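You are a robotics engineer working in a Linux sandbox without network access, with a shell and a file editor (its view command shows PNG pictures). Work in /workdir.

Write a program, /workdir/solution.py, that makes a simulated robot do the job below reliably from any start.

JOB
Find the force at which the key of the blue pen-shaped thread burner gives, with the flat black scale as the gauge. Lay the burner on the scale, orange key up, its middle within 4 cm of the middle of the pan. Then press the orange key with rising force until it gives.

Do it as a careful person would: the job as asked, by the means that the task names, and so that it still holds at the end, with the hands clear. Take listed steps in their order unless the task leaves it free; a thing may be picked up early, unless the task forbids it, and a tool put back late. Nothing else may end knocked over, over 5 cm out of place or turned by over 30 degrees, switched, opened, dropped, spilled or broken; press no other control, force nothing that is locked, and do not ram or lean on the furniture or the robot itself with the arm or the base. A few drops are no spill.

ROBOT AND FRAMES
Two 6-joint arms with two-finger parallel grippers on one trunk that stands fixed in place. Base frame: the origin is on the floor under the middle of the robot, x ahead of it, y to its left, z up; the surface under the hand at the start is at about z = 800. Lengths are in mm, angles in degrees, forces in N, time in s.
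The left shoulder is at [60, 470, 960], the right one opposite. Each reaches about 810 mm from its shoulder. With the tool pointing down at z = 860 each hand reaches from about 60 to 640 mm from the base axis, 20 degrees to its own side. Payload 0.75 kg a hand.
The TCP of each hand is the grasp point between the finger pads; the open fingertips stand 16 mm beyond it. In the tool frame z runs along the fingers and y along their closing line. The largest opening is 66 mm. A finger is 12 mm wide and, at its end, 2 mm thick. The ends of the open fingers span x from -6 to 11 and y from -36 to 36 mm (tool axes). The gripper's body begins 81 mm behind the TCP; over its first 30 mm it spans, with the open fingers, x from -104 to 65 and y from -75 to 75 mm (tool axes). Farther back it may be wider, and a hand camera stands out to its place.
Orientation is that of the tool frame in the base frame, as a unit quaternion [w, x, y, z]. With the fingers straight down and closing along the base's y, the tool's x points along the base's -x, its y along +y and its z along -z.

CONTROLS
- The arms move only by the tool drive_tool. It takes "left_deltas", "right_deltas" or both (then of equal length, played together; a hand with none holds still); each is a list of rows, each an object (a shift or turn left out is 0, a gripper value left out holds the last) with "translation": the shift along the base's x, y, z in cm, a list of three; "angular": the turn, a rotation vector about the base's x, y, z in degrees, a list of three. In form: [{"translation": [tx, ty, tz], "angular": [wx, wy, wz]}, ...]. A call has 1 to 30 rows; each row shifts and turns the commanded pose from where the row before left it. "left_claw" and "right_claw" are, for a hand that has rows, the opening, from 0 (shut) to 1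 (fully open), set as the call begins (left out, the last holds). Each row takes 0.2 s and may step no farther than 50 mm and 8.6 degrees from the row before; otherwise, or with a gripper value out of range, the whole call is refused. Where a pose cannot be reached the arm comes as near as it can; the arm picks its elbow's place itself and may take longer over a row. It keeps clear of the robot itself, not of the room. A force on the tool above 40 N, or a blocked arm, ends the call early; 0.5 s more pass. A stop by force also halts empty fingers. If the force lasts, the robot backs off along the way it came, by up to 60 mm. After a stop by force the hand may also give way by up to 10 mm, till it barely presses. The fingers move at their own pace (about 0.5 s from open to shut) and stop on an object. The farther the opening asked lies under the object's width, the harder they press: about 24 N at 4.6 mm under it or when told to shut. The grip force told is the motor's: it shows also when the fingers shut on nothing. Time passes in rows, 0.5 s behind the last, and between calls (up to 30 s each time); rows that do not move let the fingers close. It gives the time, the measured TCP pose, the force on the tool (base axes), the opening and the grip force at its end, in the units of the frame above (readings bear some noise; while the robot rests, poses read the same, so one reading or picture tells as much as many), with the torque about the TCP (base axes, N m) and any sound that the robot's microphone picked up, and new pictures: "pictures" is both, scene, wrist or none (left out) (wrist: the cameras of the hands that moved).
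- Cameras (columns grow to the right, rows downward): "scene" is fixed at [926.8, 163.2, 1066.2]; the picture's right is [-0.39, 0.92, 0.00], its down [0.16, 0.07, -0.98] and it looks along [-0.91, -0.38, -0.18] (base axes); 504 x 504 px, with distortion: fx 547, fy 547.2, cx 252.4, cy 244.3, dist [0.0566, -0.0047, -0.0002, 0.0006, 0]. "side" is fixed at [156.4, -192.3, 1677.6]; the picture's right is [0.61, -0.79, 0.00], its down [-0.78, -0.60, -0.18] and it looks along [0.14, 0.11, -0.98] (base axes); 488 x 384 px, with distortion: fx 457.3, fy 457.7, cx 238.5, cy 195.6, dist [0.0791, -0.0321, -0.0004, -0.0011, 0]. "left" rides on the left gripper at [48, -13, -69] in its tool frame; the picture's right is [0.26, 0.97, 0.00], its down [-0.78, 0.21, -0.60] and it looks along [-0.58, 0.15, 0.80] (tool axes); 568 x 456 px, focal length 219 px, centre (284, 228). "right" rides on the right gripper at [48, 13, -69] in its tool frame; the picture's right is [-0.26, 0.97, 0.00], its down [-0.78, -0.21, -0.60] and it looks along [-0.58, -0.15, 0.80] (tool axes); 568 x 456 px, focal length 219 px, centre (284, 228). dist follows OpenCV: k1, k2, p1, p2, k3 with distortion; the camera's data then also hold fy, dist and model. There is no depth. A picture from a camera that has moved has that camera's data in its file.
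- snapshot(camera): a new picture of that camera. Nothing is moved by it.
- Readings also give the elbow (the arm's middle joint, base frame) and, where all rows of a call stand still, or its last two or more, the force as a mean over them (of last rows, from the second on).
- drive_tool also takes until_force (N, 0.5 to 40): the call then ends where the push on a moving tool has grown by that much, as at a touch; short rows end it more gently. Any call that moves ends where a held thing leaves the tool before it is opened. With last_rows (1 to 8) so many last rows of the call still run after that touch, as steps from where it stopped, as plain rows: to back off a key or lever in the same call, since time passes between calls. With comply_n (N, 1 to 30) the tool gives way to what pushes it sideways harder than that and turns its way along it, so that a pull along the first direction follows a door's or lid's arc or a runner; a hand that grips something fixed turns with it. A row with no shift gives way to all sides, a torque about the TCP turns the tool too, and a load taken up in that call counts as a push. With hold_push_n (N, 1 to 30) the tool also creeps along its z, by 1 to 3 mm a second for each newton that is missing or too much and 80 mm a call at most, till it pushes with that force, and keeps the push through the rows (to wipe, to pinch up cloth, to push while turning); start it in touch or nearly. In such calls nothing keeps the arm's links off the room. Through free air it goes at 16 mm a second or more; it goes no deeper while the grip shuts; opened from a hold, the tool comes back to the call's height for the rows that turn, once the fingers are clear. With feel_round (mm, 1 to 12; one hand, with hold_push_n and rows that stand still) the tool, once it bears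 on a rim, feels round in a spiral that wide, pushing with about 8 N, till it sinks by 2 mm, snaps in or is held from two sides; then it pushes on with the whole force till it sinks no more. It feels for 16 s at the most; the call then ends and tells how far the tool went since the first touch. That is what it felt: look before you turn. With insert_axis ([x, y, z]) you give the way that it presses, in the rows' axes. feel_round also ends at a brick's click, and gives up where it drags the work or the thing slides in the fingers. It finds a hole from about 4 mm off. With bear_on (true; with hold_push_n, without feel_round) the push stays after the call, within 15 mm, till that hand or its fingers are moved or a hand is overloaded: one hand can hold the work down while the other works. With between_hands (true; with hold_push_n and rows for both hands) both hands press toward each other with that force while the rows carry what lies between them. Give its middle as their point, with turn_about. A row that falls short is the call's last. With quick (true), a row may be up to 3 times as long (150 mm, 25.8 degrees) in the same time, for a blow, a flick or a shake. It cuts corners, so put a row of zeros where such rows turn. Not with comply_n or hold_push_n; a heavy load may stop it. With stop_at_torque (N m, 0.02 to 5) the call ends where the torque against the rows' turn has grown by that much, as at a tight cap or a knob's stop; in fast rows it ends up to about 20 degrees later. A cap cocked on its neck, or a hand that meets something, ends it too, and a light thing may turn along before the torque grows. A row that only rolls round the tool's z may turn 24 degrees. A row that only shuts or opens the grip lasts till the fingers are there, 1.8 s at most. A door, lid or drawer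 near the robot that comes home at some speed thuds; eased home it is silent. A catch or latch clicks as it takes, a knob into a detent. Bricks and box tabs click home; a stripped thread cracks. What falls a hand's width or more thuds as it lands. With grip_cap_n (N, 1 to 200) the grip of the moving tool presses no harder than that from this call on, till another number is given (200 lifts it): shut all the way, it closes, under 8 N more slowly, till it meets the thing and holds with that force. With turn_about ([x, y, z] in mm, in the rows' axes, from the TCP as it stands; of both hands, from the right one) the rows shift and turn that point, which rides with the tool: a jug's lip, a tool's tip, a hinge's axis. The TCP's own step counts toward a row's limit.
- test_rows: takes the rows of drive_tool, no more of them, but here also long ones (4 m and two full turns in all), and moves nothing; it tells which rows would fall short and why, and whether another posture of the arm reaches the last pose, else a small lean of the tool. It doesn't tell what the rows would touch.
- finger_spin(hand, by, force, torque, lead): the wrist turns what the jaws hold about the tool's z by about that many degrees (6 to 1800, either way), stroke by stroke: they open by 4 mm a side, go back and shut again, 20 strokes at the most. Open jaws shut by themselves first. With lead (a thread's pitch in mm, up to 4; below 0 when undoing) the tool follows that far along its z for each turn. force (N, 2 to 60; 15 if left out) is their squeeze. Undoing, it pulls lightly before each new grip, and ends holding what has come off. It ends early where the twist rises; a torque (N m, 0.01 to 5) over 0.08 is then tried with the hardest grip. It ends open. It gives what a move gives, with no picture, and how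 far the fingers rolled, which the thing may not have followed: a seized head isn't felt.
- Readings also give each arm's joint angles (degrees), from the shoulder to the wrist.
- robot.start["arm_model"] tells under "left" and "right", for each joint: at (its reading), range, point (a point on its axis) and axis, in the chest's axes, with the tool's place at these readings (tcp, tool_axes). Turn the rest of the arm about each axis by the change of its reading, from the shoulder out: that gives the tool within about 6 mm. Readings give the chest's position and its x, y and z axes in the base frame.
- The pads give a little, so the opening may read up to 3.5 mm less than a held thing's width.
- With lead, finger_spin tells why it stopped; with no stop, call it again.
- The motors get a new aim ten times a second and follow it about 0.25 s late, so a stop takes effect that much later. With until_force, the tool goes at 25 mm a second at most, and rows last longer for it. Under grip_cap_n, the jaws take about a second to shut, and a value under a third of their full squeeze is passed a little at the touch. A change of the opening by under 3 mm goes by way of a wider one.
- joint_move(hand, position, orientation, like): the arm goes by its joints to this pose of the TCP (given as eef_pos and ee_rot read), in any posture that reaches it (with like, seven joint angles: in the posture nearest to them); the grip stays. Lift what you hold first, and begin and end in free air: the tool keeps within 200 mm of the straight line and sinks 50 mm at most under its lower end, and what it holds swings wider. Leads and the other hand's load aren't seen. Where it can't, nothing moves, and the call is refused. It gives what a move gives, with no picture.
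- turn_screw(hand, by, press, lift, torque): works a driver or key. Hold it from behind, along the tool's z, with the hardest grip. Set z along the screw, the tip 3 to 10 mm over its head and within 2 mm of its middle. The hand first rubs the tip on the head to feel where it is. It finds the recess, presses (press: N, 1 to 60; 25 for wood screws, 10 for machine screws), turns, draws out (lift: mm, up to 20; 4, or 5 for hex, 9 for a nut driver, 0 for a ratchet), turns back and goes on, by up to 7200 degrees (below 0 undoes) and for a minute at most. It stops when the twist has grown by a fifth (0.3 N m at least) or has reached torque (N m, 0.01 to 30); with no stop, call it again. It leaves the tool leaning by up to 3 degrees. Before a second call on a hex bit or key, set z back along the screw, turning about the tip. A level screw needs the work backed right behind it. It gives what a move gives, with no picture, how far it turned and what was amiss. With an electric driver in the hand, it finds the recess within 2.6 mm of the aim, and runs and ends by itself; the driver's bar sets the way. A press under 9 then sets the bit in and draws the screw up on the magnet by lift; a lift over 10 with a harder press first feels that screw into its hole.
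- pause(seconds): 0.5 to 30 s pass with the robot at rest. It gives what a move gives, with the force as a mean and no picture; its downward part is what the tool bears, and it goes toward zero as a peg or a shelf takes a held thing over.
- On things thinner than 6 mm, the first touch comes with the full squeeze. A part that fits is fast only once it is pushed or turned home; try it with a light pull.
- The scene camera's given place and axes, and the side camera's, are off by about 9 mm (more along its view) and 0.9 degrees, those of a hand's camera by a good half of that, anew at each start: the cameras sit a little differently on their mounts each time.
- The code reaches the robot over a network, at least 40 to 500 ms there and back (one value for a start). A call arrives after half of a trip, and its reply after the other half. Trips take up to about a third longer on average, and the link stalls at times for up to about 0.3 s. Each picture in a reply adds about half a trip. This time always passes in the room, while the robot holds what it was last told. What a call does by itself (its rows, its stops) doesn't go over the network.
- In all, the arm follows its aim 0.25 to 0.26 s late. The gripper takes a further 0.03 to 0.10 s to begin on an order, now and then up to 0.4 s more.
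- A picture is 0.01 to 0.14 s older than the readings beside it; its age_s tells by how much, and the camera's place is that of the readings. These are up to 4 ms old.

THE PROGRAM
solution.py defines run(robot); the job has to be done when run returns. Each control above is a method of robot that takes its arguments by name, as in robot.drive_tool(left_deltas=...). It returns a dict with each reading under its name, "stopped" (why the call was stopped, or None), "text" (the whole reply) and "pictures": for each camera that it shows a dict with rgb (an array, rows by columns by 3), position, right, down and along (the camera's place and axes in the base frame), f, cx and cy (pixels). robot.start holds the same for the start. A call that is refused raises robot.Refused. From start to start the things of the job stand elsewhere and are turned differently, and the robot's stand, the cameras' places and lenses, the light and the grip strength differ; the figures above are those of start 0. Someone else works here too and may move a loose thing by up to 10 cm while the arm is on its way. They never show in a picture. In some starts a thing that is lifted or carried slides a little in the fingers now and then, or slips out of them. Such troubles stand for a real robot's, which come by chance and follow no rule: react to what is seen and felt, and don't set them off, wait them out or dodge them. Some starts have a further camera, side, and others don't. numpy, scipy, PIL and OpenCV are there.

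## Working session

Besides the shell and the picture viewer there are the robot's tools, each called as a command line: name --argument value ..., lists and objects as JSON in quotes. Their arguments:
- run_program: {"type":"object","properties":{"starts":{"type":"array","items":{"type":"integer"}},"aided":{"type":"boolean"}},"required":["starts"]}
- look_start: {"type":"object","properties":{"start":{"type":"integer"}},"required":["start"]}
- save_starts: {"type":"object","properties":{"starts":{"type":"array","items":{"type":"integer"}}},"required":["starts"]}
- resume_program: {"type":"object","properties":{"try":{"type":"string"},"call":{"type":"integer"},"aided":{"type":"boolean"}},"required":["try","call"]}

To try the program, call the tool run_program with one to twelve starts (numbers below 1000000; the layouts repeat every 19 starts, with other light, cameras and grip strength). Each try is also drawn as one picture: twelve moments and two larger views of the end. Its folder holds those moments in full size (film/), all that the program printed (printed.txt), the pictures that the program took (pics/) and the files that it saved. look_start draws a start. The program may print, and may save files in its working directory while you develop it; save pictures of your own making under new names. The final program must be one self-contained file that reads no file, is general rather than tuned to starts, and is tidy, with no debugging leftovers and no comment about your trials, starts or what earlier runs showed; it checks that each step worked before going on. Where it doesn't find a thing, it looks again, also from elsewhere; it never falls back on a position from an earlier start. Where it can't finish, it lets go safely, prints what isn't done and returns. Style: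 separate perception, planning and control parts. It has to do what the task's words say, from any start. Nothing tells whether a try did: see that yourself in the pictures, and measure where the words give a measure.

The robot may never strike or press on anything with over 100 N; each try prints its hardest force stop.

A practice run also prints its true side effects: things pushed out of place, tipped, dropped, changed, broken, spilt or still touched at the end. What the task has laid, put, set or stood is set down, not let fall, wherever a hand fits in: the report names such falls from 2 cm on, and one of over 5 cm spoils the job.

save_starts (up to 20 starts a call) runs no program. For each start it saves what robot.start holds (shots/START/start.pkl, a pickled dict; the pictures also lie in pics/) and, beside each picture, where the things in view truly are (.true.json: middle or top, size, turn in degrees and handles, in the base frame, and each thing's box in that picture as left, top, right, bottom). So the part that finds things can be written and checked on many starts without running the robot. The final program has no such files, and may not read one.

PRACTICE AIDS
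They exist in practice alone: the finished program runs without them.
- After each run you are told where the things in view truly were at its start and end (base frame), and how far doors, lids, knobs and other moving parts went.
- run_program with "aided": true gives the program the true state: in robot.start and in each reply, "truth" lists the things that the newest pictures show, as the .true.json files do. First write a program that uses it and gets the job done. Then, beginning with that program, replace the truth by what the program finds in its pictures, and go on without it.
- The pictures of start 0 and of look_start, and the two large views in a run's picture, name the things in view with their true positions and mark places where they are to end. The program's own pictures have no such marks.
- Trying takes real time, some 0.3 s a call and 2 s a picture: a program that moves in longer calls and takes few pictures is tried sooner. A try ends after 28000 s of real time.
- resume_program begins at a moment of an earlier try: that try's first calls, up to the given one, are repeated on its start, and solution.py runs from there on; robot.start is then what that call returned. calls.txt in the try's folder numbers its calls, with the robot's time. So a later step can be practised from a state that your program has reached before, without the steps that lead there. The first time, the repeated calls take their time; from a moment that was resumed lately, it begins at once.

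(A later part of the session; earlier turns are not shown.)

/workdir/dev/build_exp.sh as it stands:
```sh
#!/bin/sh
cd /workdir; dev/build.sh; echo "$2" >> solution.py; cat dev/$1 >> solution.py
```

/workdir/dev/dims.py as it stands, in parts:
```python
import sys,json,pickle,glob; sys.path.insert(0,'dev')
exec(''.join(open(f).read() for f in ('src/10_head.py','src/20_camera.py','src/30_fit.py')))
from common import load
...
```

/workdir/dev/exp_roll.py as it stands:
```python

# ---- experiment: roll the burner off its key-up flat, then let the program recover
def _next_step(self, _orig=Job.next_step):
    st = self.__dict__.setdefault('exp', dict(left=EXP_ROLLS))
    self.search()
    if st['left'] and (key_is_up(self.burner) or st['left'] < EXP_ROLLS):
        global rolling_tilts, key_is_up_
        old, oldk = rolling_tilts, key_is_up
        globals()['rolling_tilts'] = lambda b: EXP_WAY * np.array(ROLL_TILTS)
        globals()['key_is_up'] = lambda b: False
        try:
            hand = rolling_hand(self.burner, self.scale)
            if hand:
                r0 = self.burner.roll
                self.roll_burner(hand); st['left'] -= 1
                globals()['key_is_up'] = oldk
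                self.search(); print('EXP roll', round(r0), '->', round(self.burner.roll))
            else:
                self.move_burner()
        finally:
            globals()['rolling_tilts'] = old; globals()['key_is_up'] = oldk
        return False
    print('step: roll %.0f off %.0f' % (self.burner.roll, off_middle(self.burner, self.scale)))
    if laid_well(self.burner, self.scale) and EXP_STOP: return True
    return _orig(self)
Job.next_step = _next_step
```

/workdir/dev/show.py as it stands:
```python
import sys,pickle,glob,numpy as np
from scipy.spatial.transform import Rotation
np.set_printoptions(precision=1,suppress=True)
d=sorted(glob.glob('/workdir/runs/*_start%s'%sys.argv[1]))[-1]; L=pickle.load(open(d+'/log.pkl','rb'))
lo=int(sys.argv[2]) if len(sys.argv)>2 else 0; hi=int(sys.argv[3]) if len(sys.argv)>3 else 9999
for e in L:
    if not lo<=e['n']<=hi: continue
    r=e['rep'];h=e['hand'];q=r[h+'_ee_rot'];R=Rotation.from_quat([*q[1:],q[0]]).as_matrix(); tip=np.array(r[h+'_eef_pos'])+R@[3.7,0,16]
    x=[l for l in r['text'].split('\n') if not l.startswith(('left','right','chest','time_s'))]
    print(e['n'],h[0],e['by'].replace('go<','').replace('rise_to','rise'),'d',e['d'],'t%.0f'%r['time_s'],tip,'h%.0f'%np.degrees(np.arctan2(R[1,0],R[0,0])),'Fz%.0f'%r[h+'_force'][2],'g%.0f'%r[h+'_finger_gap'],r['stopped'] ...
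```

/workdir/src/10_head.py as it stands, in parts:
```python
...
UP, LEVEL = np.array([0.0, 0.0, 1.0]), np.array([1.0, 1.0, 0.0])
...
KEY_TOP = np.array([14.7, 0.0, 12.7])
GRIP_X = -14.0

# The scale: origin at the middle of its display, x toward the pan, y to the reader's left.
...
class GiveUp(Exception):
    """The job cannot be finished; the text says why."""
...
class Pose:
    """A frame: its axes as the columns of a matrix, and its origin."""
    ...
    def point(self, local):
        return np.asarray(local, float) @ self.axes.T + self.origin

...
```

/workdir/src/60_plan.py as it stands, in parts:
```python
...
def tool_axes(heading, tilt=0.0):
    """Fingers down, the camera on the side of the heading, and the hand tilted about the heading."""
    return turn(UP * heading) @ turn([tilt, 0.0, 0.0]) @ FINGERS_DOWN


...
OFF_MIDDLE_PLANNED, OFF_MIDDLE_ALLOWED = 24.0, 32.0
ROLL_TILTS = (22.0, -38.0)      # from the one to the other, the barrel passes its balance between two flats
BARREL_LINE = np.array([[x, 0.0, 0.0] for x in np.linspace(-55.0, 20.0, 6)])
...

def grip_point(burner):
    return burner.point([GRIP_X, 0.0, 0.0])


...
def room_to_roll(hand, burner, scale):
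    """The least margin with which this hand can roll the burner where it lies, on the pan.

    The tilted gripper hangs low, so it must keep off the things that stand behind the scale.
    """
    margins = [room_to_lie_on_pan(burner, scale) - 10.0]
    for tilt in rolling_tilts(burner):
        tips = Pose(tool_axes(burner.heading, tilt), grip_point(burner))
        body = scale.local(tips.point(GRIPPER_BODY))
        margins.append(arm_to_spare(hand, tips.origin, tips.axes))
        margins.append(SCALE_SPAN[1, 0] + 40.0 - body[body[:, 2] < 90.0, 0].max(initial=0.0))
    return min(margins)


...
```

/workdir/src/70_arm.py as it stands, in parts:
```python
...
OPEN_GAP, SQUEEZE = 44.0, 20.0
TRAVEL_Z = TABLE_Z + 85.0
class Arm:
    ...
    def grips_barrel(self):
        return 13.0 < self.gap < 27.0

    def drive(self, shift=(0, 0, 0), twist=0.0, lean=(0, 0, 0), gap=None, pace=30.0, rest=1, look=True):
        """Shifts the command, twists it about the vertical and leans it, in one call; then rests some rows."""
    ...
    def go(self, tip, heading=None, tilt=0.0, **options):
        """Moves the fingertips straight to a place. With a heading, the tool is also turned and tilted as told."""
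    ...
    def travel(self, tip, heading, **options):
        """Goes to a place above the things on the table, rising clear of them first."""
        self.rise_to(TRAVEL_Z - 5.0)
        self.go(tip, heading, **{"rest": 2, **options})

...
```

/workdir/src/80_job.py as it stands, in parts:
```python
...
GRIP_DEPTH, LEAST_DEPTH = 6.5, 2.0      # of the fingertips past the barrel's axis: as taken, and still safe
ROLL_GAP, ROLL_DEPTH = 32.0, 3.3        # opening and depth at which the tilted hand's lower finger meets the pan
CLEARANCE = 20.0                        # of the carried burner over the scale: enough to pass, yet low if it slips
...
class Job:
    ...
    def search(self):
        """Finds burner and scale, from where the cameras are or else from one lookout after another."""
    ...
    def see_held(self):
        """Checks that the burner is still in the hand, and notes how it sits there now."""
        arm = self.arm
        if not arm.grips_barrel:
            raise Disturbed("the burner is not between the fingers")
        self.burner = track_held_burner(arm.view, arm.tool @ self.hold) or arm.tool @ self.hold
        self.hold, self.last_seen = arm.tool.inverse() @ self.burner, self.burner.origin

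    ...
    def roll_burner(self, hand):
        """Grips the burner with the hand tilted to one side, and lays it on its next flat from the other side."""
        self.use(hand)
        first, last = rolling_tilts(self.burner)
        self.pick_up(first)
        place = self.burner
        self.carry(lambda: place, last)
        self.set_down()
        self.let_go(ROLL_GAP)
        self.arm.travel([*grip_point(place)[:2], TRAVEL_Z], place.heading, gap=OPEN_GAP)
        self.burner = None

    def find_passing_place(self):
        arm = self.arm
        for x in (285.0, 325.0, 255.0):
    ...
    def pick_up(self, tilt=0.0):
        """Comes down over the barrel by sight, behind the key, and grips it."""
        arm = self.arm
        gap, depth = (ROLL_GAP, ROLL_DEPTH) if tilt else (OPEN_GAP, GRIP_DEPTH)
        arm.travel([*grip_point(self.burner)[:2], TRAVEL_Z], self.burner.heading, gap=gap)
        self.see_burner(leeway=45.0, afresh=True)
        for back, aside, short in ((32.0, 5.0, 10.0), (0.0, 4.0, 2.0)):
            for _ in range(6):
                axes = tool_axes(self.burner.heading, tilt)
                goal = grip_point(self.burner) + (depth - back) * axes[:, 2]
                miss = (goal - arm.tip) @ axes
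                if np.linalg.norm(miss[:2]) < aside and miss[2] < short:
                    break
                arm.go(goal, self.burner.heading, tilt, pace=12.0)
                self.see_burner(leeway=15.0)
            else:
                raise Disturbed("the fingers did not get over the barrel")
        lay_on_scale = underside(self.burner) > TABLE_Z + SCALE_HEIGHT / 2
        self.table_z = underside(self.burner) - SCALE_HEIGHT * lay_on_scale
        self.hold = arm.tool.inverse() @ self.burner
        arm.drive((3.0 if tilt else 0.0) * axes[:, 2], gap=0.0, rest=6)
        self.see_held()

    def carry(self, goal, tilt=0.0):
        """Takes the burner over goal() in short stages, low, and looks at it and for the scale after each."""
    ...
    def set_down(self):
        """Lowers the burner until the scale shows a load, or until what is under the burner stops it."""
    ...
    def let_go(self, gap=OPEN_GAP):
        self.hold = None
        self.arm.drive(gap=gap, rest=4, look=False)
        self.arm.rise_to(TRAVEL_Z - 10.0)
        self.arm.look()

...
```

run_program --starts '[47,21,49]'

```text
start 47: the program ran to its end; ended at 663 s after 412 calls; force stops 0; side effects: none; picture: runs/009_start47/film.png
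truly, at the start (base frame, mm): thread burner middle [318.0, -291.0, 809.0], turned 169.0 degrees; tea scale pan top [418.0, -126.0, 818.0], turned -90.0 degrees; thread burner key middle [303.0, -288.0, 821.0], slid to -0.0 (shut 0.0, open 2.0); pencil middle [480.0, -366.0, 804.0], turned -90.0 degrees; tea spoon middle [610.0, 480.0, 807.0], turned -4.0 degrees; tea scale tare button middle [314.0, -181.0, 819.0], slid to -0.0 (shut 0.0, open 2.0); tea cloth middle [613.0, 332.0, 803.0], its own corners [[535.0, 421.0, 804.0], [529.0, 254.0, 803.0], [687.0, 246.0, 803.0], [692.0, 413.0, 803.0]], 100% lying open; pendant bead middle [583.0, -464.0, 805.0], turned to -0.6 degrees (shut -80.0, open 80.0); filigree pendant middle [592.0, -476.0, 801.0], turned -52.0 degrees; tea scale middle [400.0, -126.0, 809.0], turned -90.0 degrees; yellow paper sheet middle [635.0, -470.0, 800.0], its own corners [[530.0, -322.0, 801.0], [530.0, -619.0, 800.0], [740.0, -619.0, 800.0], [740.0, -322.0, 800.0]], 100% lying open; burgundy satin cord middle [642.0, -478.0, 802.0]; fifth tassel lock tip middle [588.0, -141.0, 840.0], turned to 0.0 degrees (shut -80.0, open 80.0); fourth tassel lock tip middle [589.0, -134.0, 842.0], turned to 0.0 degrees (shut -80.0, open 80.0)
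truly, at the end (base frame, mm): thread burner middle [414.0, -110.0, 827.0], turned -79.0 degrees; tea scale pan top [411.0, -127.0, 818.0], turned -88.0 degrees; thread burner key middle [428.0, -122.0, 827.0], slid to -0.0 (shut 0.0, open 2.0); pencil middle [480.0, -366.0, 804.0], turned -90.0 degrees; tea scale tare button middle [309.0, -185.0, 819.0], slid to -0.0 (shut 0.0, open 2.0); tea scale middle [393.0, -128.0, 809.0], turned -88.0 degrees; pendant bead middle [583.0, -464.0, 805.0], turned to -0.6 degrees (shut -80.0, open 80.0); filigree pendant middle [592.0, -476.0, 801.0], turned -52.0 degrees; tea cloth middle [613.0, 332.0, 803.0], its own corners [[535.0, 421.0, 804.0], [529.0, 254.0, 803.0], [687.0, 246.0, 803.0], [692.0, 413.0, 803.0]], 100% lying open; tea spoon middle [610.0, 480.0, 807.0], turned -4.0 degrees; yellow paper sheet middle [635.0, -470.0, 800.0], its own corners [[530.0, -322.0, 801.0], [530.0, -619.0, 800.0], [740.0, -619.0, 800.0], [740.0, -322.0, 800.0]], 100% lying open; burgundy satin cord middle [642.0, -478.0, 802.0]; fifth tassel lock tip middle [588.0, -141.0, 840.0], turned to 0.0 degrees (shut -80.0, open 80.0); fourth tassel lock tip middle [589.0, -134.0, 842.0], turned to 0.0 degrees (shut -80.0, open 80.0); third tassel lock tip middle [586.0, -126.0, 842.0], turned to 0.1 degrees (shut -80.0, open 80.0); second tassel lock tip middle [587.0, -119.0, 843.0], turned to 0.1 degrees (shut -80.0, open 80.0)
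truly, parts that move: thread burner key slides from 0 (shut) to 2 (open) mm: -0 at the start, -0 to -0 on the way, -0 at the end; tea scale tare button slides from 0 (shut) to 2 (open) mm: -0 at the start, -0 to -0 on the way, -0 at the end; pendant bead turns from -80 (shut) to 80 (open) degrees: -0.6 at the start, -0.6 to -0.6 on the way, -0.6 at the end; fifth tassel lock tip turns from -80 (shut) to 80 (open) degrees: 0 at the start, 0 to 0 on the way, 0 at the end; fourth tassel lock tip turns from -80 (shut) to 80 (open) degrees: 0 at the start, 0 to 0 on the way, 0 at the end; third tassel lock tip turns from -80 (shut) to 80 (open) degrees: 0.1 at the start, 0.1 to 0.1 on the way, 0.1 at the end; second tassel lock tip turns from -80 (shut) to 80 (open) degrees: 0.1 at the start, 0.1 to 0.1 on the way, 0.1 at the end; first tassel lock tip turns from -80 (shut) to 80 (open) degrees: 1.1 at the start, 1.1 to 1.1 on the way, 1.1 at the end
Looking again, as the right arm was stopped (stopped in row 4 (right hand): the held thing left the tool; the commanded pose is now the measured one).
Looking again, as the right arm was stopped (stopped in row 6 (right hand): the held thing left the tool; the commanded pose is now the measured one).
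step: roll -96 off 143
step: roll -105 off 6
Looking again, as the burner has slid to the fingertips.
step: roll -95 off 6
Looking again, as the burner has slid to the fingertips.
step: roll -83 off 12
Looking again, as the burner has slid to the fingertips.
step: roll -97 off 18
Looking again, as the burner has slid to the fingertips.
step: roll 87 off 24
Looking again, as the burner is not where it was.
step: roll -102 off 24
Looking again, as the burner does not lie as it did.
step: roll -105 off 24
Looking again, as the burner has slid to the fingertips.
step: roll -82 off 24
Looking again, as the burner has slid to the fingertips.
step: roll -89 off 26
Looking again, as the burner has slid to the fingertips.
step: roll -83 off 30
Looking again, as the burner has slid to the fingertips.
step: roll -85 off 33
Looking again, as the right arm was stopped (stopped in row 3 (right hand): the held thing left the tool; the commanded pose is now the measured one).
step: roll -94 off 40
step: roll -99 off 36
Looking again, as the burner has slid to the fingertips.
step: roll -84 off 29
Looking again, as the burner has slid to the fingertips.
step: roll -89 off 34
step: roll -84 off 7
Looking again, as the burner has slid to the fingertips.
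step: roll -94 off 11
Looking again, as the burner has slid to the fingertips.
step: roll -84 off 12
Looking again, as the burner has slid to the fingertips.
step: roll -83 off 14
Looking again, as the burner has slid to the fingertips.
step: roll -92 off 13
Looking again, as the burner has slid to the fingertips.
Giving up, as the burner cannot be seen.
Not done: the burner was not seen to lie key up in the middle of the pan.
Not done: the key was not pressed until it gave, so its force is not known.

start 21: the program ran to its end; ended at 110 s after 73 calls; force stops 0; side effects: none; picture: runs/009_start21/film.png
truly, at the start (base frame, mm): thread burner middle [260.0, -354.0, 809.0], turned 177.0 degrees; tea scale pan top [368.0, -37.0, 818.0], turned -90.0 degrees; thread burner key middle [245.0, -353.0, 821.0], slid to -0.0 (shut 0.0, open 2.0); tea scale middle [350.0, -37.0, 809.0], turned -90.0 degrees; tea scale tare button middle [264.0, -92.0, 819.0], slid to -0.0 (shut 0.0, open 2.0); first tassel lock tip middle [535.0, -61.0, 841.0], turned to 1.1 degrees (shut -80.0, open 80.0); second tassel lock tip middle [537.0, -69.0, 843.0], turned to 0.1 degrees (shut -80.0, open 80.0); third tassel lock tip middle [536.0, -76.0, 842.0], turned to 0.1 degrees (shut -80.0, open 80.0); fourth tassel lock tip middle [539.0, -83.0, 842.0], turned to 0.0 degrees (shut -80.0, open 80.0); fifth tassel lock tip middle [538.0, -91.0, 840.0], turned to 0.0 degrees (shut -80.0, open 80.0); first tassel lock middle [569.0, -73.0, 857.0], turned to -0.1 degrees (shut -80.0, open 80.0); second tassel lock middle [569.0, -77.0, 858.0], turned to -0.1 degrees (shut -80.0, open 80.0); third tassel lock middle [568.0, -82.0, 858.0], turned to -0.1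 degrees (shut -80.0, open 80.0); fourth tassel lock middle [568.0, -87.0, 858.0], turned to -0.1 degrees (shut -80.0, open 80.0); fifth tassel lock middle [568.0, -91.0, 857.0], turned to -0.1 degrees (shut -80.0, open 80.0); tassel middle [595.0, -89.0, 858.0], turned to 0.0 degrees (shut -70.0, open 70.0)
truly, at the end (base frame, mm): thread burner middle [344.0, -29.0, 827.0], turned -115.0 degrees; tea scale pan top [368.0, -37.0, 818.0], turned -90.0 degrees; thread burner key middle [338.0, -42.0, 839.0], slid to -0.0 (shut 0.0, open 2.0); pencil middle [430.0, -277.0, 804.0], turned -90.0 degrees; pendant bead middle [533.0, -414.0, 805.0], turned to -0.6 degrees (shut -80.0, open 80.0); filigree pendant middle [543.0, -426.0, 801.0], turned -52.0 degrees; tea cloth middle [563.0, 382.0, 803.0], its own corners [[485.0, 471.0, 804.0], [479.0, 304.0, 803.0], [637.0, 296.0, 803.0], [642.0, 464.0, 803.0]], 100% lying open; craft drawer middle [418.0, -400.0, 694.0], slid to 0.0 (shut 0.0, open 320.0); tea scale tare button middle [264.0, -92.0, 819.0], slid to -0.0 (shut 0.0, open 2.0); yellow paper sheet middle [585.0, -420.0, 800.0], its own corners [[480.0, -272.0, 801.0], [480.0, -568.0, 800.0], [690.0, -568.0, 800.0], [690.0, -272.0, 800.0]], 100% lying open; burgundy satin cord middle [592.0, -428.0, 802.0]; tea spoon middle [560.0, 530.0, 807.0], turned -4.0 degrees; tea scale middle [350.0, -37.0, 809.0], turned -90.0 degrees; fifth tassel lock tip middle [538.0, -91.0, 840.0], turned to 0.0 degrees (shut -80.0, open 80.0); fourth tassel lock tip middle [539.0, -83.0, 842.0], turned to 0.0 degrees (shut -80.0, open 80.0); third tassel lock tip middle [536.0, -76.0, 842.0], turned to 0.1 degrees (shut -80.0, open 80.0)
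truly, parts that move: thread burner key slides from 0 (shut) to 2 (open) mm: -0 at the start, -0 to -0 on the way, -0 at the end; tea scale tare button slides from 0 (shut) to 2 (open) mm: -0 at the start, -0 to -0 on the way, -0 at the end; first tassel lock tip turns from -80 (shut) to 80 (open) degrees: 1.1 at the start, 1.1 to 1.1 on the way, 1.1 at the end; second tassel lock tip turns from -80 (shut) to 80 (open) degrees: 0.1 at the start, 0.1 to 0.1 on the way, 0.1 at the end; third tassel lock tip turns from -80 (shut) to 80 (open) degrees: 0.1 at the start, 0.1 to 0.1 on the way, 0.1 at the end; fourth tassel lock tip turns from -80 (shut) to 80 (open) degrees: 0 at the start, 0 to 0 on the way, 0 at the end; fifth tassel lock tip turns from -80 (shut) to 80 (open) degrees: 0 at the start, 0 to 0 on the way, 0 at the end; first tassel lock turns from -80 (shut) to 80 (open) degrees: -0.1 at the start, -0.1 to -0.1 on the way, -0.1 at the end
Looking again, as the burner does not lie as it did.
Looking again, as the burner has slid to the fingertips.
EXP roll 0 -> 2
step: roll 2 off 27
Not done: the key was not pressed until it gave, so its force is not known.

start 49: the program ran to its end; ended at 672 s after 447 calls; force stops 0; side effects: none; picture: runs/009_start49/film.png
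truly, at the start (base frame, mm): thread burner middle [326.0, -191.0, 809.0], turned 155.0 degrees; tea scale pan top [418.0, 23.0, 818.0], turned -90.0 degrees; thread burner key middle [312.0, -185.0, 821.0], slid to -0.0 (shut 0.0, open 2.0); tea scale tare button middle [314.0, -32.0, 819.0], slid to -0.0 (shut 0.0, open 2.0); tea scale middle [400.0, 23.0, 809.0], turned -90.0 degrees; pencil middle [480.0, -217.0, 804.0], turned -90.0 degrees; first tassel lock tip middle [585.0, -61.0, 841.0], turned to 1.1 degrees (shut -80.0, open 80.0); second tassel lock tip middle [587.0, -69.0, 843.0], turned to 0.1 degrees (shut -80.0, open 80.0); third tassel lock tip middle [586.0, -76.0, 842.0], turned to 0.1 degrees (shut -80.0, open 80.0); fourth tassel lock tip middle [589.0, -84.0, 842.0], turned to 0.0 degrees (shut -80.0, open 80.0); fifth tassel lock tip middle [588.0, -91.0, 840.0], turned to 0.0 degrees (shut -80.0, open 80.0); first tassel lock middle [619.0, -73.0, 857.0], turned to -0.1 degrees (shut -80.0, open 80.0); second tassel lock middle [619.0, -78.0, 858.0], turned to -0.1 degrees (shut -80.0, open 80.0); third tassel lock middle [618.0, -82.0, 858.0], turned to -0.1 degrees (shut -80.0, open 80.0); fourth tassel lock middle [618.0, -87.0, 858.0], turned to -0.1 degrees (shut -80.0, open 80.0); fifth tassel lock middle [618.0, -91.0, 857.0], turned to -0.1 degrees (shut -80.0, open 80.0)
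truly, at the end (base frame, mm): thread burner middle [397.0, 29.0, 827.0], turned 118.0 degrees; tea scale pan top [418.0, 23.0, 818.0], turned -90.0 degrees; thread burner key middle [390.0, 42.0, 839.0], slid to -0.0 (shut 0.0, open 2.0); pencil middle [480.0, -217.0, 804.0], turned -90.0 degrees; pendant bead middle [583.0, -414.0, 805.0], turned to -0.6 degrees (shut -80.0, open 80.0); filigree pendant middle [592.0, -426.0, 801.0], turned -52.0 degrees; yellow paper sheet middle [635.0, -420.0, 800.0], its own corners [[530.0, -272.0, 801.0], [530.0, -569.0, 800.0], [740.0, -569.0, 800.0], [740.0, -272.0, 800.0]], 100% lying open; tea scale tare button middle [314.0, -32.0, 819.0], slid to -0.0 (shut 0.0, open 2.0); burgundy satin cord middle [642.0, -428.0, 802.0]; tea scale middle [400.0, 23.0, 809.0], turned -90.0 degrees
truly, parts that move: thread burner key slides from 0 (shut) to 2 (open) mm: -0 at the start, -0 to -0 on the way, -0 at the end; tea scale tare button slides from 0 (shut) to 2 (open) mm: -0 at the start, -0 to -0 on the way, -0 at the end; first tassel lock tip turns from -80 (shut) to 80 (open) degrees: 1.1 at the start, 1.1 to 1.1 on the way, 1.1 at the end; second tassel lock tip turns from -80 (shut) to 80 (open) degrees: 0.1 at the start, 0.1 to 0.1 on the way, 0.1 at the end; third tassel lock tip turns from -80 (shut) to 80 (open) degrees: 0.1 at the start, 0.1 to 0.1 on the way, 0.1 at the end; fourth tassel lock tip turns from -80 (shut) to 80 (open) degrees: 0 at the start, 0 to 0 on the way, 0 at the end; fifth tassel lock tip turns from -80 (shut) to 80 (open) degrees: 0 at the start, 0 to 0 on the way, 0 at the end; first tassel lock turns from -80 (shut) to 80 (open) degrees: -0.1 at the start, -0.1 to -0.1 on the way, -0.1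 at the end
Looking again, as the burner has slid to the fingertips.
Looking again, as the burner has slid to the fingertips.
Looking again, as the burner has slid to the fingertips.
Looking again, as the burner has slid to the fingertips.
Looking again, as the burner has slid to the fingertips.
Looking again, as the fingers did not get over the barrel.
Looking again, as the fingers did not get over the barrel.
Looking again, as the burner has slid to the fingertips.
Looking again, as the burner has slid to the fingertips.
Looking again, as the burner has slid to the fingertips.
Looking again, as the burner does not lie as it did.
Looking again, as the burner has slid to the fingertips.
Looking again, as the fingers did not get over the barrel.
Looking again, as the burner does not lie as it did.
Looking again, as the burner does not lie as it did.
Looking again, as the burner does not lie as it did.
Looking again, as the burner has slid to the fingertips.
Looking again, as the burner has slid to the fingertips.
Looking again, as the burner has slid to the fingertips.
Looking again, as the burner does not lie as it did.
Looking again, as the burner has slid to the fingertips.
Looking again, as the burner does not lie as it did.
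Looking again, as the burner does not lie as it did.
Looking again, as the burner has slid to the fingertips.
Looking again, as the burner does not lie as it did.
Looking again, as the burner does not lie as it did.
Giving up, as too many steps went wrong.
Not done: the burner was not seen to lie key up in the middle of the pan.
Not done: the key was not pressed until it gave, so its force is not known.
```

```bash
cd /workdir && python dev/show.py 21 28 73 | cut -c1-190 | sed 's/<next_step<_next_step//; s/<_next_step//'
```

```text
28 r set_down<move_burner d [ 0.  0. -2.] t47 [353.7 -14.  817.6] h-122 Fz8 g18  H [16.9  0.  -9.9] h-0 p-3 r-1 u15.7 S [264.8 -24.3 811.1] h-2 p4 r2 0.00=0
29 r set_down<move_burner d [ 0.  0. -2.] t48 [354.  -13.6 817.5] h-122 Fz10 g18  H [16.9  0.  -9.7] h-0 p-3 r-0 u15.6 S [264.8 -24.3 811.1] h-2 p4 r2 0.00=0
30 r let_move_burner d [0. 0. 0.] t50 [354.3 -13.1 814.9] h-122 Fz9 g44 
31 r rise<let_go d [ 0.   0.  64.1] t51 [350.1 -18.  850.8] h-122 Fz-8 g44 
32 r rise<let_go d [ 4.1  4.9 28.2] t52 [355.2 -10.1 891.7] h-122 Fz-6 g44 
33 r look<let_move_burner d [0. 0. 0.] t53 [355.5  -9.7 893. ] h-122 Fz-6 g44  B [350.3 -21.  825.4] h-122 p-3 r-2 S [264.8 -24.3 811.1] h-2 p4 r2 0.00=0 found B [350.3 -21.  825.4] h-122 p-
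34 r travel<pick_up d [ 2.2  0.6 -8. ] t54 [357.4  -9.2 893.4] h-122 Fz-1 g32  B [350.3 -21.  825.3] h-122 p-3 r-2
35 r pick_up<roll_burner d [-13.9   8.9 -41.8] t56 [351.8  -2.5 858.6] h-122 Fz6 g32  B [347.  -20.2 824.4] h-121 p-4 r-1
36 r pick_up<roll_burner d [-7.  -0.2 -6.6] t57 [344.1  -5.  843.1] h-121 Fz2 g32  B [345.5 -20.8 824.3] h-121 p-4 r-4
37 r pick_up<roll_burner d [  9.6  -4.4 -20.9] t59 [351.2  -6.6 831.1] h-120 Fz6 g32  B [344.9 -21.7 824.1] h-121 p-3 r-5
38 r pick_up<roll_burner d [ 1.8 -3.7 -9.3] t60 [352.4  -9.5 821.5] h-120 Fz5 g32  B [344.3 -22.1 824. ] h-121 p-4 r-5
39 r pick_up<roll_burner d [ 1.  -0.6 -2.8] t62 [355.   -9.8 821.2] h-120 Fz10 g22  H [ 18.8  -0.9 -12.4] h-1 p-3 r-25 u18.1
40 r carry<roll_burner d [ 0.   0.  19.9] t64 [352.8 -14.1 825.3] h-120 Fz0 g19  H [ 18.5  -0.4 -15.5] h-1 p-6 r-7 u19.8 S [264.8 -24.3 811.1] h-2 p4 r2 0.00=0
41 r set_down<free_hand d [ 0.  0. -2.] t65 [353.  -13.7 825.4] h-120 Fz2 g19  H [ 18.5  -0.4 -15.5] h-0 p-5 r-6 u19.8 S [264.8 -24.3 811.1] h-2 p4 r2 0.00=0
42 r set_down<free_hand d [ 0.  0. -2.] t66 [353.8 -13.  825.3] h-120 Fz3 g18  H [ 18.6  -0.2 -15. ] h-0 p-5 r-3 u20.2 S [264.8 -24.3 811.1] h-2 p4 r2 0.00=0
43 r set_down<free_hand d [ 0.  0. -2.] t67 [354.  -12.5 825.2] h-120 Fz4 g18  H [ 18.6  -0.2 -15. ] h-0 p-5 r-3 u20.2 S [264.8 -24.3 811.1] h-2 p4 r2 0.00=0
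44 r set_down<free_hand d [ 0.  0. -2.] t68 [354.7 -12.1 825.5] h-120 Fz7 g18  H [ 18.6  -0.2 -15. ] h-0 p-5 r-2 u20.4 S [264.8 -24.3 811.1] h-2 p4 r2 0.00=0
45 r let_free_hand d [0. 0. 0.] t70 [355.  -11.9 825.1] h-120 Fz2 g32 
46 r rise<let_go d [-18.8  11.1  53.9] t71 [335.1  -6.8 857.9] h-121 Fz-8 g32 
47 r rise<let_go d [ 1.1  5.9 21.1] t72 [337.5   1.4 891.7] h-121 Fz-5 g32 
48 r look<let_free_hand d [0. 0. 0.] t73 [337.6   1.7 892.9] h-121 Fz-6 g32  found B [349.4 -20.1 825.6] h-119 p-4 r0 S [264.8 -24.3 811.1] h-2 p4 r2
49 r travel<pick_up d [ 23.6 -12.7  -6.7] t74 [353.9  -5.9 881.3] h-119 Fz-3 g32  B [349.9 -23.1 824.6] h-120 p-3 r-0
50 r pick_up<roll_burner d [-11.4   3.2 -30.4] t76 [350.1  -5.9 860.6] h-120 Fz-2 g32  B [347.2 -21.8 824.6] h-119 p-4 r-1
51 r pick_up<roll_burner d [-5.8  1.4 -8.4] t77 [345.2  -4.9 847.5] h-119 Fz1 g32  B [346.1 -22.3 824.7] h-119 p-4 r-3
52 r pick_up<roll_burner d [  8.7  -5.7 -25. ] t79 [351.7  -6.3 835.1] h-118 Fz5 g32  B [345.4 -23.  823.9] h-119 p-4 r-4
53 r pick_up<roll_burner d [  1.5  -5.1 -13.4] t80 [353.9 -11.3 821.7] h-118 Fz5 g32  B [344.7 -23.8 824.2] h-119 p-4 r-5
54 r pick_up<roll_burner d [ 1.  -0.5 -2.8] t82 [355.3 -11.9 820. ] h-118 Fz8 g18  H [19.   0.1 -8.8] h-0 p-4 r-2 u20.4
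55 r carry<roll_burner d [ 0.   0.  17.6] t84 [352.8 -17.1 820.7] h-118 Fz-4 g18  H [19.   0.1 -8.9] h-0 p-5 r-1 u21.8
56 r carry<roll_burner d [ 0.   0.  16.2] t85 [351.6 -20.  825.6] h-118 Fz-8 g18  H [19.   0.  -8.9] h-0 p-5 r-1 u27.5
57 r carry<roll_burner d [ 0.   0.  10.5] t86 [351.5 -19.3 835.1] h-118 Fz-9 g18  H [18.9  0.  -9. ] h-0 p-5 r-1 u37.0
58 r carry<roll_burner d [ 9.6 -0.4 -8.1] t88 [356.2 -11.5 849.7] h-118 Fz-3 g18  H [19.1  0.  -9.2] h-0 p-4 r-1 u50.7
59 r carry<roll_burner d [  1.5  -1.6 -15.9] t90 [351.9  -9.7 836. ] h-118 Fz-0 g18  H [19.1  0.  -9.2] h-0 p-4 r-2 u36.1 S [262.6 -23.5 805.9] h-4 p3 r-1 0.91=0
60 r set_down<roll_burner d [  0.   0. -10.] t91 [353.7  -8.5 830.7] h-118 Fz4 g18  H [19.1  0.  -9.2] h-0 p-4 r-2 u30.3 S [262.6 -23.5 805.9] h-4 p3 r-1 0.00=0
61 r set_down<roll_burner d [ 0.   0.  -7.3] t92 [353.1  -9.3 823.8] h-117 Fz3 g18  H [19.1  0.  -9.3] h-1 p-4 r-2 u23.5 S [262.6 -23.5 805.9] h-4 p3 r-1 0.00=0
62 r set_down<roll_burner d [ 0.  0. -2.] t94 [353.1  -9.4 821.6] h-117 Fz5 g18  H [19.1  0.  -9.3] h-1 p-4 r-2 u21.3 S [262.6 -23.5 805.9] h-4 p3 r-1 0.00=0
63 r set_down<roll_burner d [ 0.  0. -2.] t95 [353.1  -9.5 819.2] h-117 Fz4 g18  H [19.1  0.  -9.2] h-1 p-4 r-2 u18.9 S [262.6 -23.5 805.9] h-4 p3 r-1 0.00=0
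64 r set_down<roll_burner d [ 0.  0. -2.] t96 [352.8  -9.5 818.2] h-118 Fz5 g18  H [19.1  0.  -9.3] h-1 p-4 r-2 u18.1 S [262.6 -23.5 805.9] h-4 p3 r-1 0.00=0
65 r set_down<roll_burner d [ 0.  0. -2.] t97 [352.8  -9.3 818. ] h-118 Fz6 g18  H [19.1 -0.  -9.2] h-1 p-4 r-1 u18.0 S [262.6 -23.5 805.9] h-4 p3 r-1 0.00=0
66 r set_down<roll_burner d [ 0.  0. -2.] t98 [352.7  -9.1 817.2] h-118 Fz8 g18  H [19.  -0.2 -8.8] h-1 p-3 r-1 u18.1 S [262.6 -23.5 805.9] h-4 p3 r-1 0.00=0
67 r let_roll_burner d [0. 0. 0.] t100 [351.5  -5.6 819.9] h-118 Fz11 g31 
68 r rise<let_go d [ 33.9 -27.2  59.1] t102 [385.  -35.2 868.4] h-118 Fz-1 g32 
69 r rise<let_go d [ 0.4  2.4 10.6] t102 [387.  -34.1 878.7] h-118 Fz-2 g32 
70 r look<let_roll_burner d [0. 0. 0.] t103 [387.  -34.1 879. ] h-118 Fz-2 g32 
71 r travel<roll_burner d [-43.5  26.9   9.5] t105 [352.6 -12.4 869.1] h-117 Fz1 g44  found B [343.9 -16.2 824.4] h-117 p-3 r2 S [262.6 -23.5 805.9] h-4 p3 r-1 found B [343.9 -16.2 824.4] h-
72 r rise<travel d [ 0.   0.  14.9] t106 [350.7 -14.4 877.8] h-117 Fz-8 g44 
73 r travel<park d [ -58.4 -379.7  112.2] t110 [ 293.  -383.2 1018. ] h-180 Fz4 g44 
```

```bash
cd /workdir && python dev/show.py 47 0 62 | cut -c1-200 | sed 's/<next_step<_next_step//; s/<_next_step//' | awk '$1<22 || $1>42'
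```

```text
1 l travel<park d [-101.9  -79.4  -30.3] t2 [291.5 392.5 988.8] h-180 Fz5 g66 
2 r travel<pick_up d [   1.8  129.9 -161.1] t5 [ 333.7 -301.2  888.9] h168 Fz6 g44  B [ 318.2 -293.7  811.4] h167 p1 r-1
3 r pick_up<move_burner d [ -1.9   4.4 -52.2] t7 [ 331.8 -295.   836.3] h168 Fz7 g44  B [ 318.2 -292.5  810.9] h168 p1 r-1
4 r pick_up<move_burner d [  0.1  -0.6 -32.1] t8 [ 331.  -296.2  804.6] h168 Fz7 g44  B [ 318.2 -291.5  810.7] h168 p1 r-0
5 r pick_up<move_burner d [0. 0. 0.] t11 [ 330.8 -296.6  803.2] h168 Fz5 g18  H [16.8 -0.2 -8.4] h-1 p1 r-0 u-0.0
6 r carry<move_burner d [ 0.  0. 38.] t14 [ 325.9 -299.7  830.1] h168 Fz0 g0 stopped in row 4 (right hand): the held thing left the tool; the commanded pose is now the measured one stopped 
7 r rise<free_hand d [ 1.   0.8 48.9] t15 [ 325.8 -300.9  869.7] h168 Fz-9 g0 
8 r rise<free_hand d [1.  2.  9.3] t15 [ 327.2 -299.9  879.9] h168 Fz-10 g0 
9 r let_free_hand d [0. 0. 0.] t18 [ 327.1 -300.   880.2] h168 Fz2 g44 
10 r look<let_free_hand d [0. 0. 0.] t18 [ 327.  -300.1  880.1] h168 Fz2 g44  found B [ 314.  -297.2  811.5] h164 p1 r-1 S [ 319.9 -137.9  819.6] h-2 p-1 r-0
11 r travel<pick_up d [ 0.1 -1.4  4.9] t20 [ 328.4 -299.1  887.2] h164 Fz-1 g44  B [ 313.9 -297.4  811.1] h164 p1 r-1
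12 r pick_up<move_burner d [ -1.1  -2.  -50.9] t22 [ 328.6 -298.9  846.4] h164 Fz7 g44  B [ 314.1 -296.   810.9] h164 p1 r-1
13 r pick_up<move_burner d [ -1.   -0.8 -10.2] t23 [ 328.  -299.5  836.2] h164 Fz6 g44  B [ 314.4 -295.7  810.7] h164 p1 r-1
14 r pick_up<move_burner d [ -0.1  -0.  -32.1] t25 [ 329.5 -299.9  803.9] h164 Fz7 g44  B [ 314.2 -295.   810.7] h165 p1 r-0
15 r pick_up<move_burner d [0. 0. 0.] t28 [ 329.  -300.5  802.6] h164 Fz4 g18  H [19.3 -0.2 -7.6] h-0 p1 r0 u0.2
16 r carry<move_burner d [ 0.   0.  37.8] t29 [ 322.1 -304.6  829.5] h164 Fz-12 g18  H [19.3 -0.1 -8. ] h-0 p1 r1 u25.7
17 r carry<move_burner d [ 0.   0.  12.3] t30 [ 322.5 -304.5  841.2] h164 Fz-11 g18  H [19.3 -0.1 -8.1] h-0 p1 r1 u37.4
18 r carry<move_burner d [30.1 48.9 -9.4] t33 [ 358.1 -252.2  842.6] h126 Fz-0 g0 stopped in row 6 (right hand): the held thing left the tool; the commanded pose is now the measured one stopped in row
19 r rise<free_hand d [-0.3  0.5 36.4] t34 [ 355.7 -253.8  867.4] h126 Fz-10 g0 
20 r rise<free_hand d [ 2.2  2.  11.6] t35 [ 358.1 -252.1  878.3] h126 Fz-10 g0 
21 r let_free_hand d [0. 0. 0.] t37 [ 358.3 -252.2  878.7] h126 Fz-0 g44 
43 r pick_up<roll_burner d [ 17.2  -2.  -30.1] t75 [ 436.  -109.   875.6] h-92 Fz-4 g32  B [ 421.7 -124.5  833.1] h-90 p6 r-97
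44 r pick_up<roll_burner d [ -3.6  -1.4 -17.4] t76 [ 432.5 -112.6  851.6] h-91 Fz2 g32  B [ 421.3 -123.9  831.5] h-90 p5 r-99
45 r pick_up<roll_burner d [-12.4   2.7 -24.4] t78 [ 422.8 -114.   825.8] h-91 Fz1 g32  B [ 421.3 -123.2  830.7] h-91 p4 r-99
46 r pick_up<roll_burner d [-2.5  4.8  0.8] t79 [ 416.2 -107.3  826. ] h-90 Fz-3 g32  B [ 420.8 -123.5  830.3] h-91 p3 r-97
47 r pick_up<roll_burner<next_step d [-1.1  0.  -2.8] t81 [ 416.  -106.8  826.2] h-91 Fz4 g22  H [ 20.5  -0.  -12. ] h0 p2 r-72 u17.6
48 r carry<roll_burner<next_step d [ 0.   0.  20.4] t83 [ 414.6 -107.4  834. ] h-91 Fz-7 g19  H [ 20.7   0.3 -14.5] h-1 p2 r-78 u22.8
49 r carry<roll_burner<next_step d [ 0.   0.  15.2] t84 [ 414.6 -107.4  844.2] h-91 Fz-9 g19  H [ 20.7   0.4 -14.7] h-1 p2 r-78 u32.6 S [ 315.3 -126.7  820. ] h-2 p-1 r-2 0.92=0
50 r set_down<free_hand d [ 0.   0.  -9.6] t86 [ 414.7 -106.7  841.3] h-91 Fz-2 g19  H [ 20.7   0.4 -14.7] h-1 p2 r-78 u29.8 S [ 314.8 -126.6  819.8] h-2 p-1 r-2 0.93=0
51 r set_down<free_hand d [ 0.   0.  -6.8] t87 [ 413.7 -107.3  834.9] h-91 Fz-3 g19  H [ 20.7   0.3 -14.6] h-1 p2 r-78 u23.7 S [ 314.7 -126.5  819.8] h-2 p-1 r-2 0.93=0
52 r set_down<free_hand d [ 0.  0. -2.] t88 [ 413.8 -107.   835. ] h-91 Fz-4 g19  H [ 20.7   0.3 -14.6] h-1 p2 r-78 u23.9 S [ 314.7 -126.3  819.8] h-2 p-1 r-2 0.93=0
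53 r set_down<free_hand d [ 0.  0. -2.] t89 [ 413.6 -107.1  832.2] h-91 Fz-2 g19  H [ 20.7   0.4 -14.7] h-1 p2 r-78 u21.1 S [ 314.9 -126.4  820. ] h-1 p-1 r-2 0.93=0
54 r set_down<free_hand d [ 0.  0. -2.] t90 [ 414.2 -106.7  831.4] h-91 Fz-1 g19  H [ 20.7   0.3 -14.6] h-0 p2 r-78 u20.4 S [ 314.9 -126.4  819.9] h-1 p-1 r-2 0.93=0
55 r set_down<free_hand d [ 0.  0. -2.] t92 [ 414.3 -106.6  831.4] h-91 Fz-1 g19  H [ 20.7   0.3 -14.6] h-1 p2 r-78 u20.5 S [ 314.9 -126.5  819.7] h-2 p-1 r-2 0.93=0
56 r set_down<free_hand d [ 0.  0. -2.] t93 [ 414.7 -106.   831.2] h-91 Fz2 g19  H [ 20.7   0.3 -14.6] h-1 p2 r-78 u20.5 S [ 314.7 -126.3  819.8] h-2 p-1 r-2 0.95=102
57 r let_free_hand d [0. 0. 0.] t96 [ 414.8 -106.   831.3] h-91 Fz-1 g32 
58 r rise<let_go d [14.  -4.4 47.7] t97 [ 430.9 -106.2  887.7] h-90 Fz-2 g32 
59 r look<let_free_hand d [0. 0. 0.] t98 [ 431.4 -106.2  888.5] h-90 Fz-3 g32  found B [ 416.  -124.3  833. ] h-88 p6 r-95 S [ 314.7 -126.3  819.8] h-2 p-1 r-2 found B [ 416.  -124.3  833. ] h-88 p6 r
60 r travel<pick_up d [-22.   -4.1  -2.1] t100 [ 414.5 -114.6  869.9] h-88 Fz-1 g32  B [ 415.7 -123.5  830.4] h-90 p3 r-89
61 r pick_up<roll_burner d [ 17.9   5.  -15.2] t101 [ 426.4 -107.2  872.4] h-90 Fz-2 g32  B [ 415.9 -123.8  832.1] h-88 p5 r-95
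62 r pick_up<roll_burner d [ -0.4  -2.1 -15. ] t103 [ 426.8 -109.3  860.3] h-88 Fz5 g32  B [ 415.6 -123.4  832.1] h-88 p5 r-98
```

```bash
cd /workdir && python - <<'E'
p='src/10_head.py'
s=open(p).read()
s=s.replace("GRIP_X = -14.0\n","GRIP_X, CONE_X = -14.0, 37.0\n")
open(p,'w').write(s)

p='src/60_plan.py'
s=open(p).read()
s=s.replace('''def grip_point(burner):
    return burner.point([GRIP_X, 0.0, 0.0])
''','''def grip_point(burner, x=GRIP_X):
    return burner.point([x, 0.0, 0.0])
''')
s=s.replace("Pose(tool_axes(burner.heading, tilt), grip_point(burner))","Pose(tool_axes(burner.heading, tilt), grip_point(burner, CONE_X))")
s=s.replace("ROLL_TILTS = (22.0, -38.0) ","ROLL_TILTS = (30.0, -35.0) ")
open(p,'w').write(s)

p='src/80_job.py'
s=open(p).read()
s=s.replace("ROLL_GAP, ROLL_DEPTH = 32.0, 3.3 ","ROLL_GAP, ROLL_DEPTH = 26.0, 2.5 ")
s=s.replace('''        self.pick_up(first)
        place = self.burner
        self.carry(lambda: place, last)
        self.set_down()
        self.let_go(ROLL_GAP)
        self.arm.travel([*grip_point(place)[:2], TRAVEL_Z], place.heading, gap=OPEN_GAP)
''','''        self.pick_up(first)
        arm, place = self.arm, self.arm.tip + 8.0 * UP
        arm.drive(14.0 * UP)
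        for tilt in np.linspace(first, last, 4)[1:]:
            arm.go(place, arm.heading, tilt)
            self.see_held()
        self.set_down()
        self.let_go(ROLL_GAP)
        arm.travel([*grip_point(self.burner)[:2], TRAVEL_Z], arm.heading, gap=OPEN_GAP)
''')
s=s.replace('''        gap, depth = (ROLL_GAP, ROLL_DEPTH) if tilt else (OPEN_GAP, GRIP_DEPTH)
        arm.travel([*grip_point(self.burner)[:2], TRAVEL_Z]''','''        x, gap, depth = (CONE_X, ROLL_GAP, ROLL_DEPTH) if tilt else (GRIP_X, OPEN_GAP, GRIP_DEPTH)
        arm.travel([*grip_point(self.burner, x)[:2], TRAVEL_Z]''')
s=s.replace("goal = grip_point(self.burner) + (depth - back)","goal = grip_point(self.burner, x) + (depth - back)")
open(p,'w').write(s)
p='src/70_arm.py'
s=open(p).read()
s=s.replace("13.0 < self.gap < 27.0","9.0 < self.gap < 25.0")
open(p,'w').write(s)
E
sed -i 's/for _ in range(30):\n            try/X/' src/80_job.py
python - <<'E'
p='/workdir/dev/exp_roll.py'
s=open(p).read()
s=s.replace("    self.search()\n    if st","    st['n'] = st.get('n', 0) + 1\n    if st['n'] > EXP_MAX: raise GiveUp('exp limit')\n    self.search()\n    if st")
open(p,'w').write(s)
E
python dev/t9.py | tail -19 | cut -c1-200; dev/build_exp.sh exp_roll.py "EXP_ROLLS, EXP_WAY, EXP_STOP, EXP_MAX = 1, 1.0, True, 7"
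```

```text
0 [368.  52.] l: [-6.  0.] h-89 w144 r90 [0 0] h140 0.0s r-90 [0 0] h150 0.0s r: - r90 [-48 -36] h-120 0.1s r-90 [-48 -36] h-120 0.1s
1 [415. 100.] l: [-6.  0.] h-89 w137 r90 [0 0] h150 0.0s r-90 [0 0] h160 0.0s r: - r90 - 0.0s r-90 - 0.0s
2 [368. -37.] l: [-11.1   8.6] h-84 w155 r90 [-36  24] h100 0.1s r-90 [-36  24] h140 0.1s r: [-6.  0.] h89 w-145 r90 [0 0] h-150 0.0s r-90 [0 0] h-140 0.0s
3 [368. -40.] l: [-12.1  10.3] h-82 w156 r90 [-24  36] h130 0.1s r-90 [-24  36] h130 0.1s r: [-6.  0.] h89 w-145 r90 [0 0] h-150 0.0s r-90 [0 0] h-140 0.0s
4 [368. 141.] l: [-6.  0.] h-89 w137 r90 [0 0] h150 0.0s r-90 [0 0] h160 0.0s r: - r90 - 0.0s r-90 - 0.0s
5 [325.  50.] l: [-6.  0.] h-89 w148 r90 [0 0] h150 0.0s r-90 [0 0] h150 0.0s r: [-6.9 -1.8] h88 w-155 r90 [-24 -24] h-120 0.1s r-90 [-24 -24] h-120 0.1s
6 [368. -11.] l: [-6.  0.] h-89 w148 r90 [-12  12] h140 0.0s r-90 [-12  12] h140 0.0s r: [-6.  0.] h89 w-147 r90 [0 0] h-140 0.0s r-90 [0 0] h-120 0.0s
7 [418. 186.] l: [-6.  0.] h-89 w128 r90 [0 0] h150 0.0s r-90 [0 0] h160 0.0s r: - r90 - 0.0s r-90 - 0.0s
8 [368.  41.] l: [-6.  0.] h-89 w145 r90 [0 0] h140 0.0s r-90 [0 0] h150 0.0s r: [-13.1 -12.1] h81 w-158 r90 [-24 -36] h-130 0.1s r-90 [-24 -36] h-130 0.1s
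9 [ 418. -126.] l: - r90 - 0.0s r-90 - 0.0s r: [-6.  0.] h89 w-134 r90 [0 0] h-160 0.0s r-90 [0 0] h-150 0.0s
10 [368.  -5.] l: [-6.  0.] h-89 w148 r90 [-12  12] h120 0.0s r-90 [-12  12] h120 0.1s r: [-6.  0.] h89 w-147 r90 [-12   0] h-130 0.0s r-90 [-12   0] h-130 0.0s
11 [418.  23.] l: [-12.2   7.9] h-84 w147 r90 [ 0 24] h140 0.0s r-90 [ 0 24] h140 0.0s r: - r90 [-48 -36] h-120 0.1s r-90 [-48 -36] h-120 0.1s
12 [408. 100.] l: [-6.  0.] h-89 w137 r90 [0 0] h150 0.0s r-90 [0 0] h160 0.0s r: - r90 - 0.0s r-90 - 0.0s
13 [368. 169.] l: [-6.  0.] h-89 w134 r90 [0 0] h150 0.0s r-90 [0 0] h160 0.0s r: - r90 - 0.0s r-90 - 0.0s
14 [368.  88.] l: [-6.  0.] h-89 w142 r90 [0 0] h150 0.0s r-90 [0 0] h160 0.0s r: - r90 - 0.0s r-90 - 0.0s
15 [368. 220.] l: [-6.  0.] h-89 w129 r90 [0 0] h150 0.0s r-90 [0 0] h-160 0.0s r: - r90 - 0.0s r-90 - 0.0s
16 [366.  50.] l: [-6.  0.] h-89 w144 r90 [0 0] h140 0.0s r-90 [0 0] h150 0.0s r: [-16.  -17.3] h78 w-162 r90 [-36 -36] h-130 0.1s r-90 [-36 -36] h-130 0.1s
17 [368. 163.] l: [-6.  0.] h-89 w135 r90 [0 0] h150 0.0s r-90 [0 0] h160 0.0s r: - r90 - 0.0s r-90 - 0.0s
18 [368. -20.] l: [-6.  0.] h-89 w149 r90 [-12  24] h130 0.1s r-90 [-12  24] h120 0.1s r: [-6.  0.] h89 w-146 r90 [0 0] h-140 0.0s r-90 [0 0] h-140 0.0s
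1331 solution.py
```

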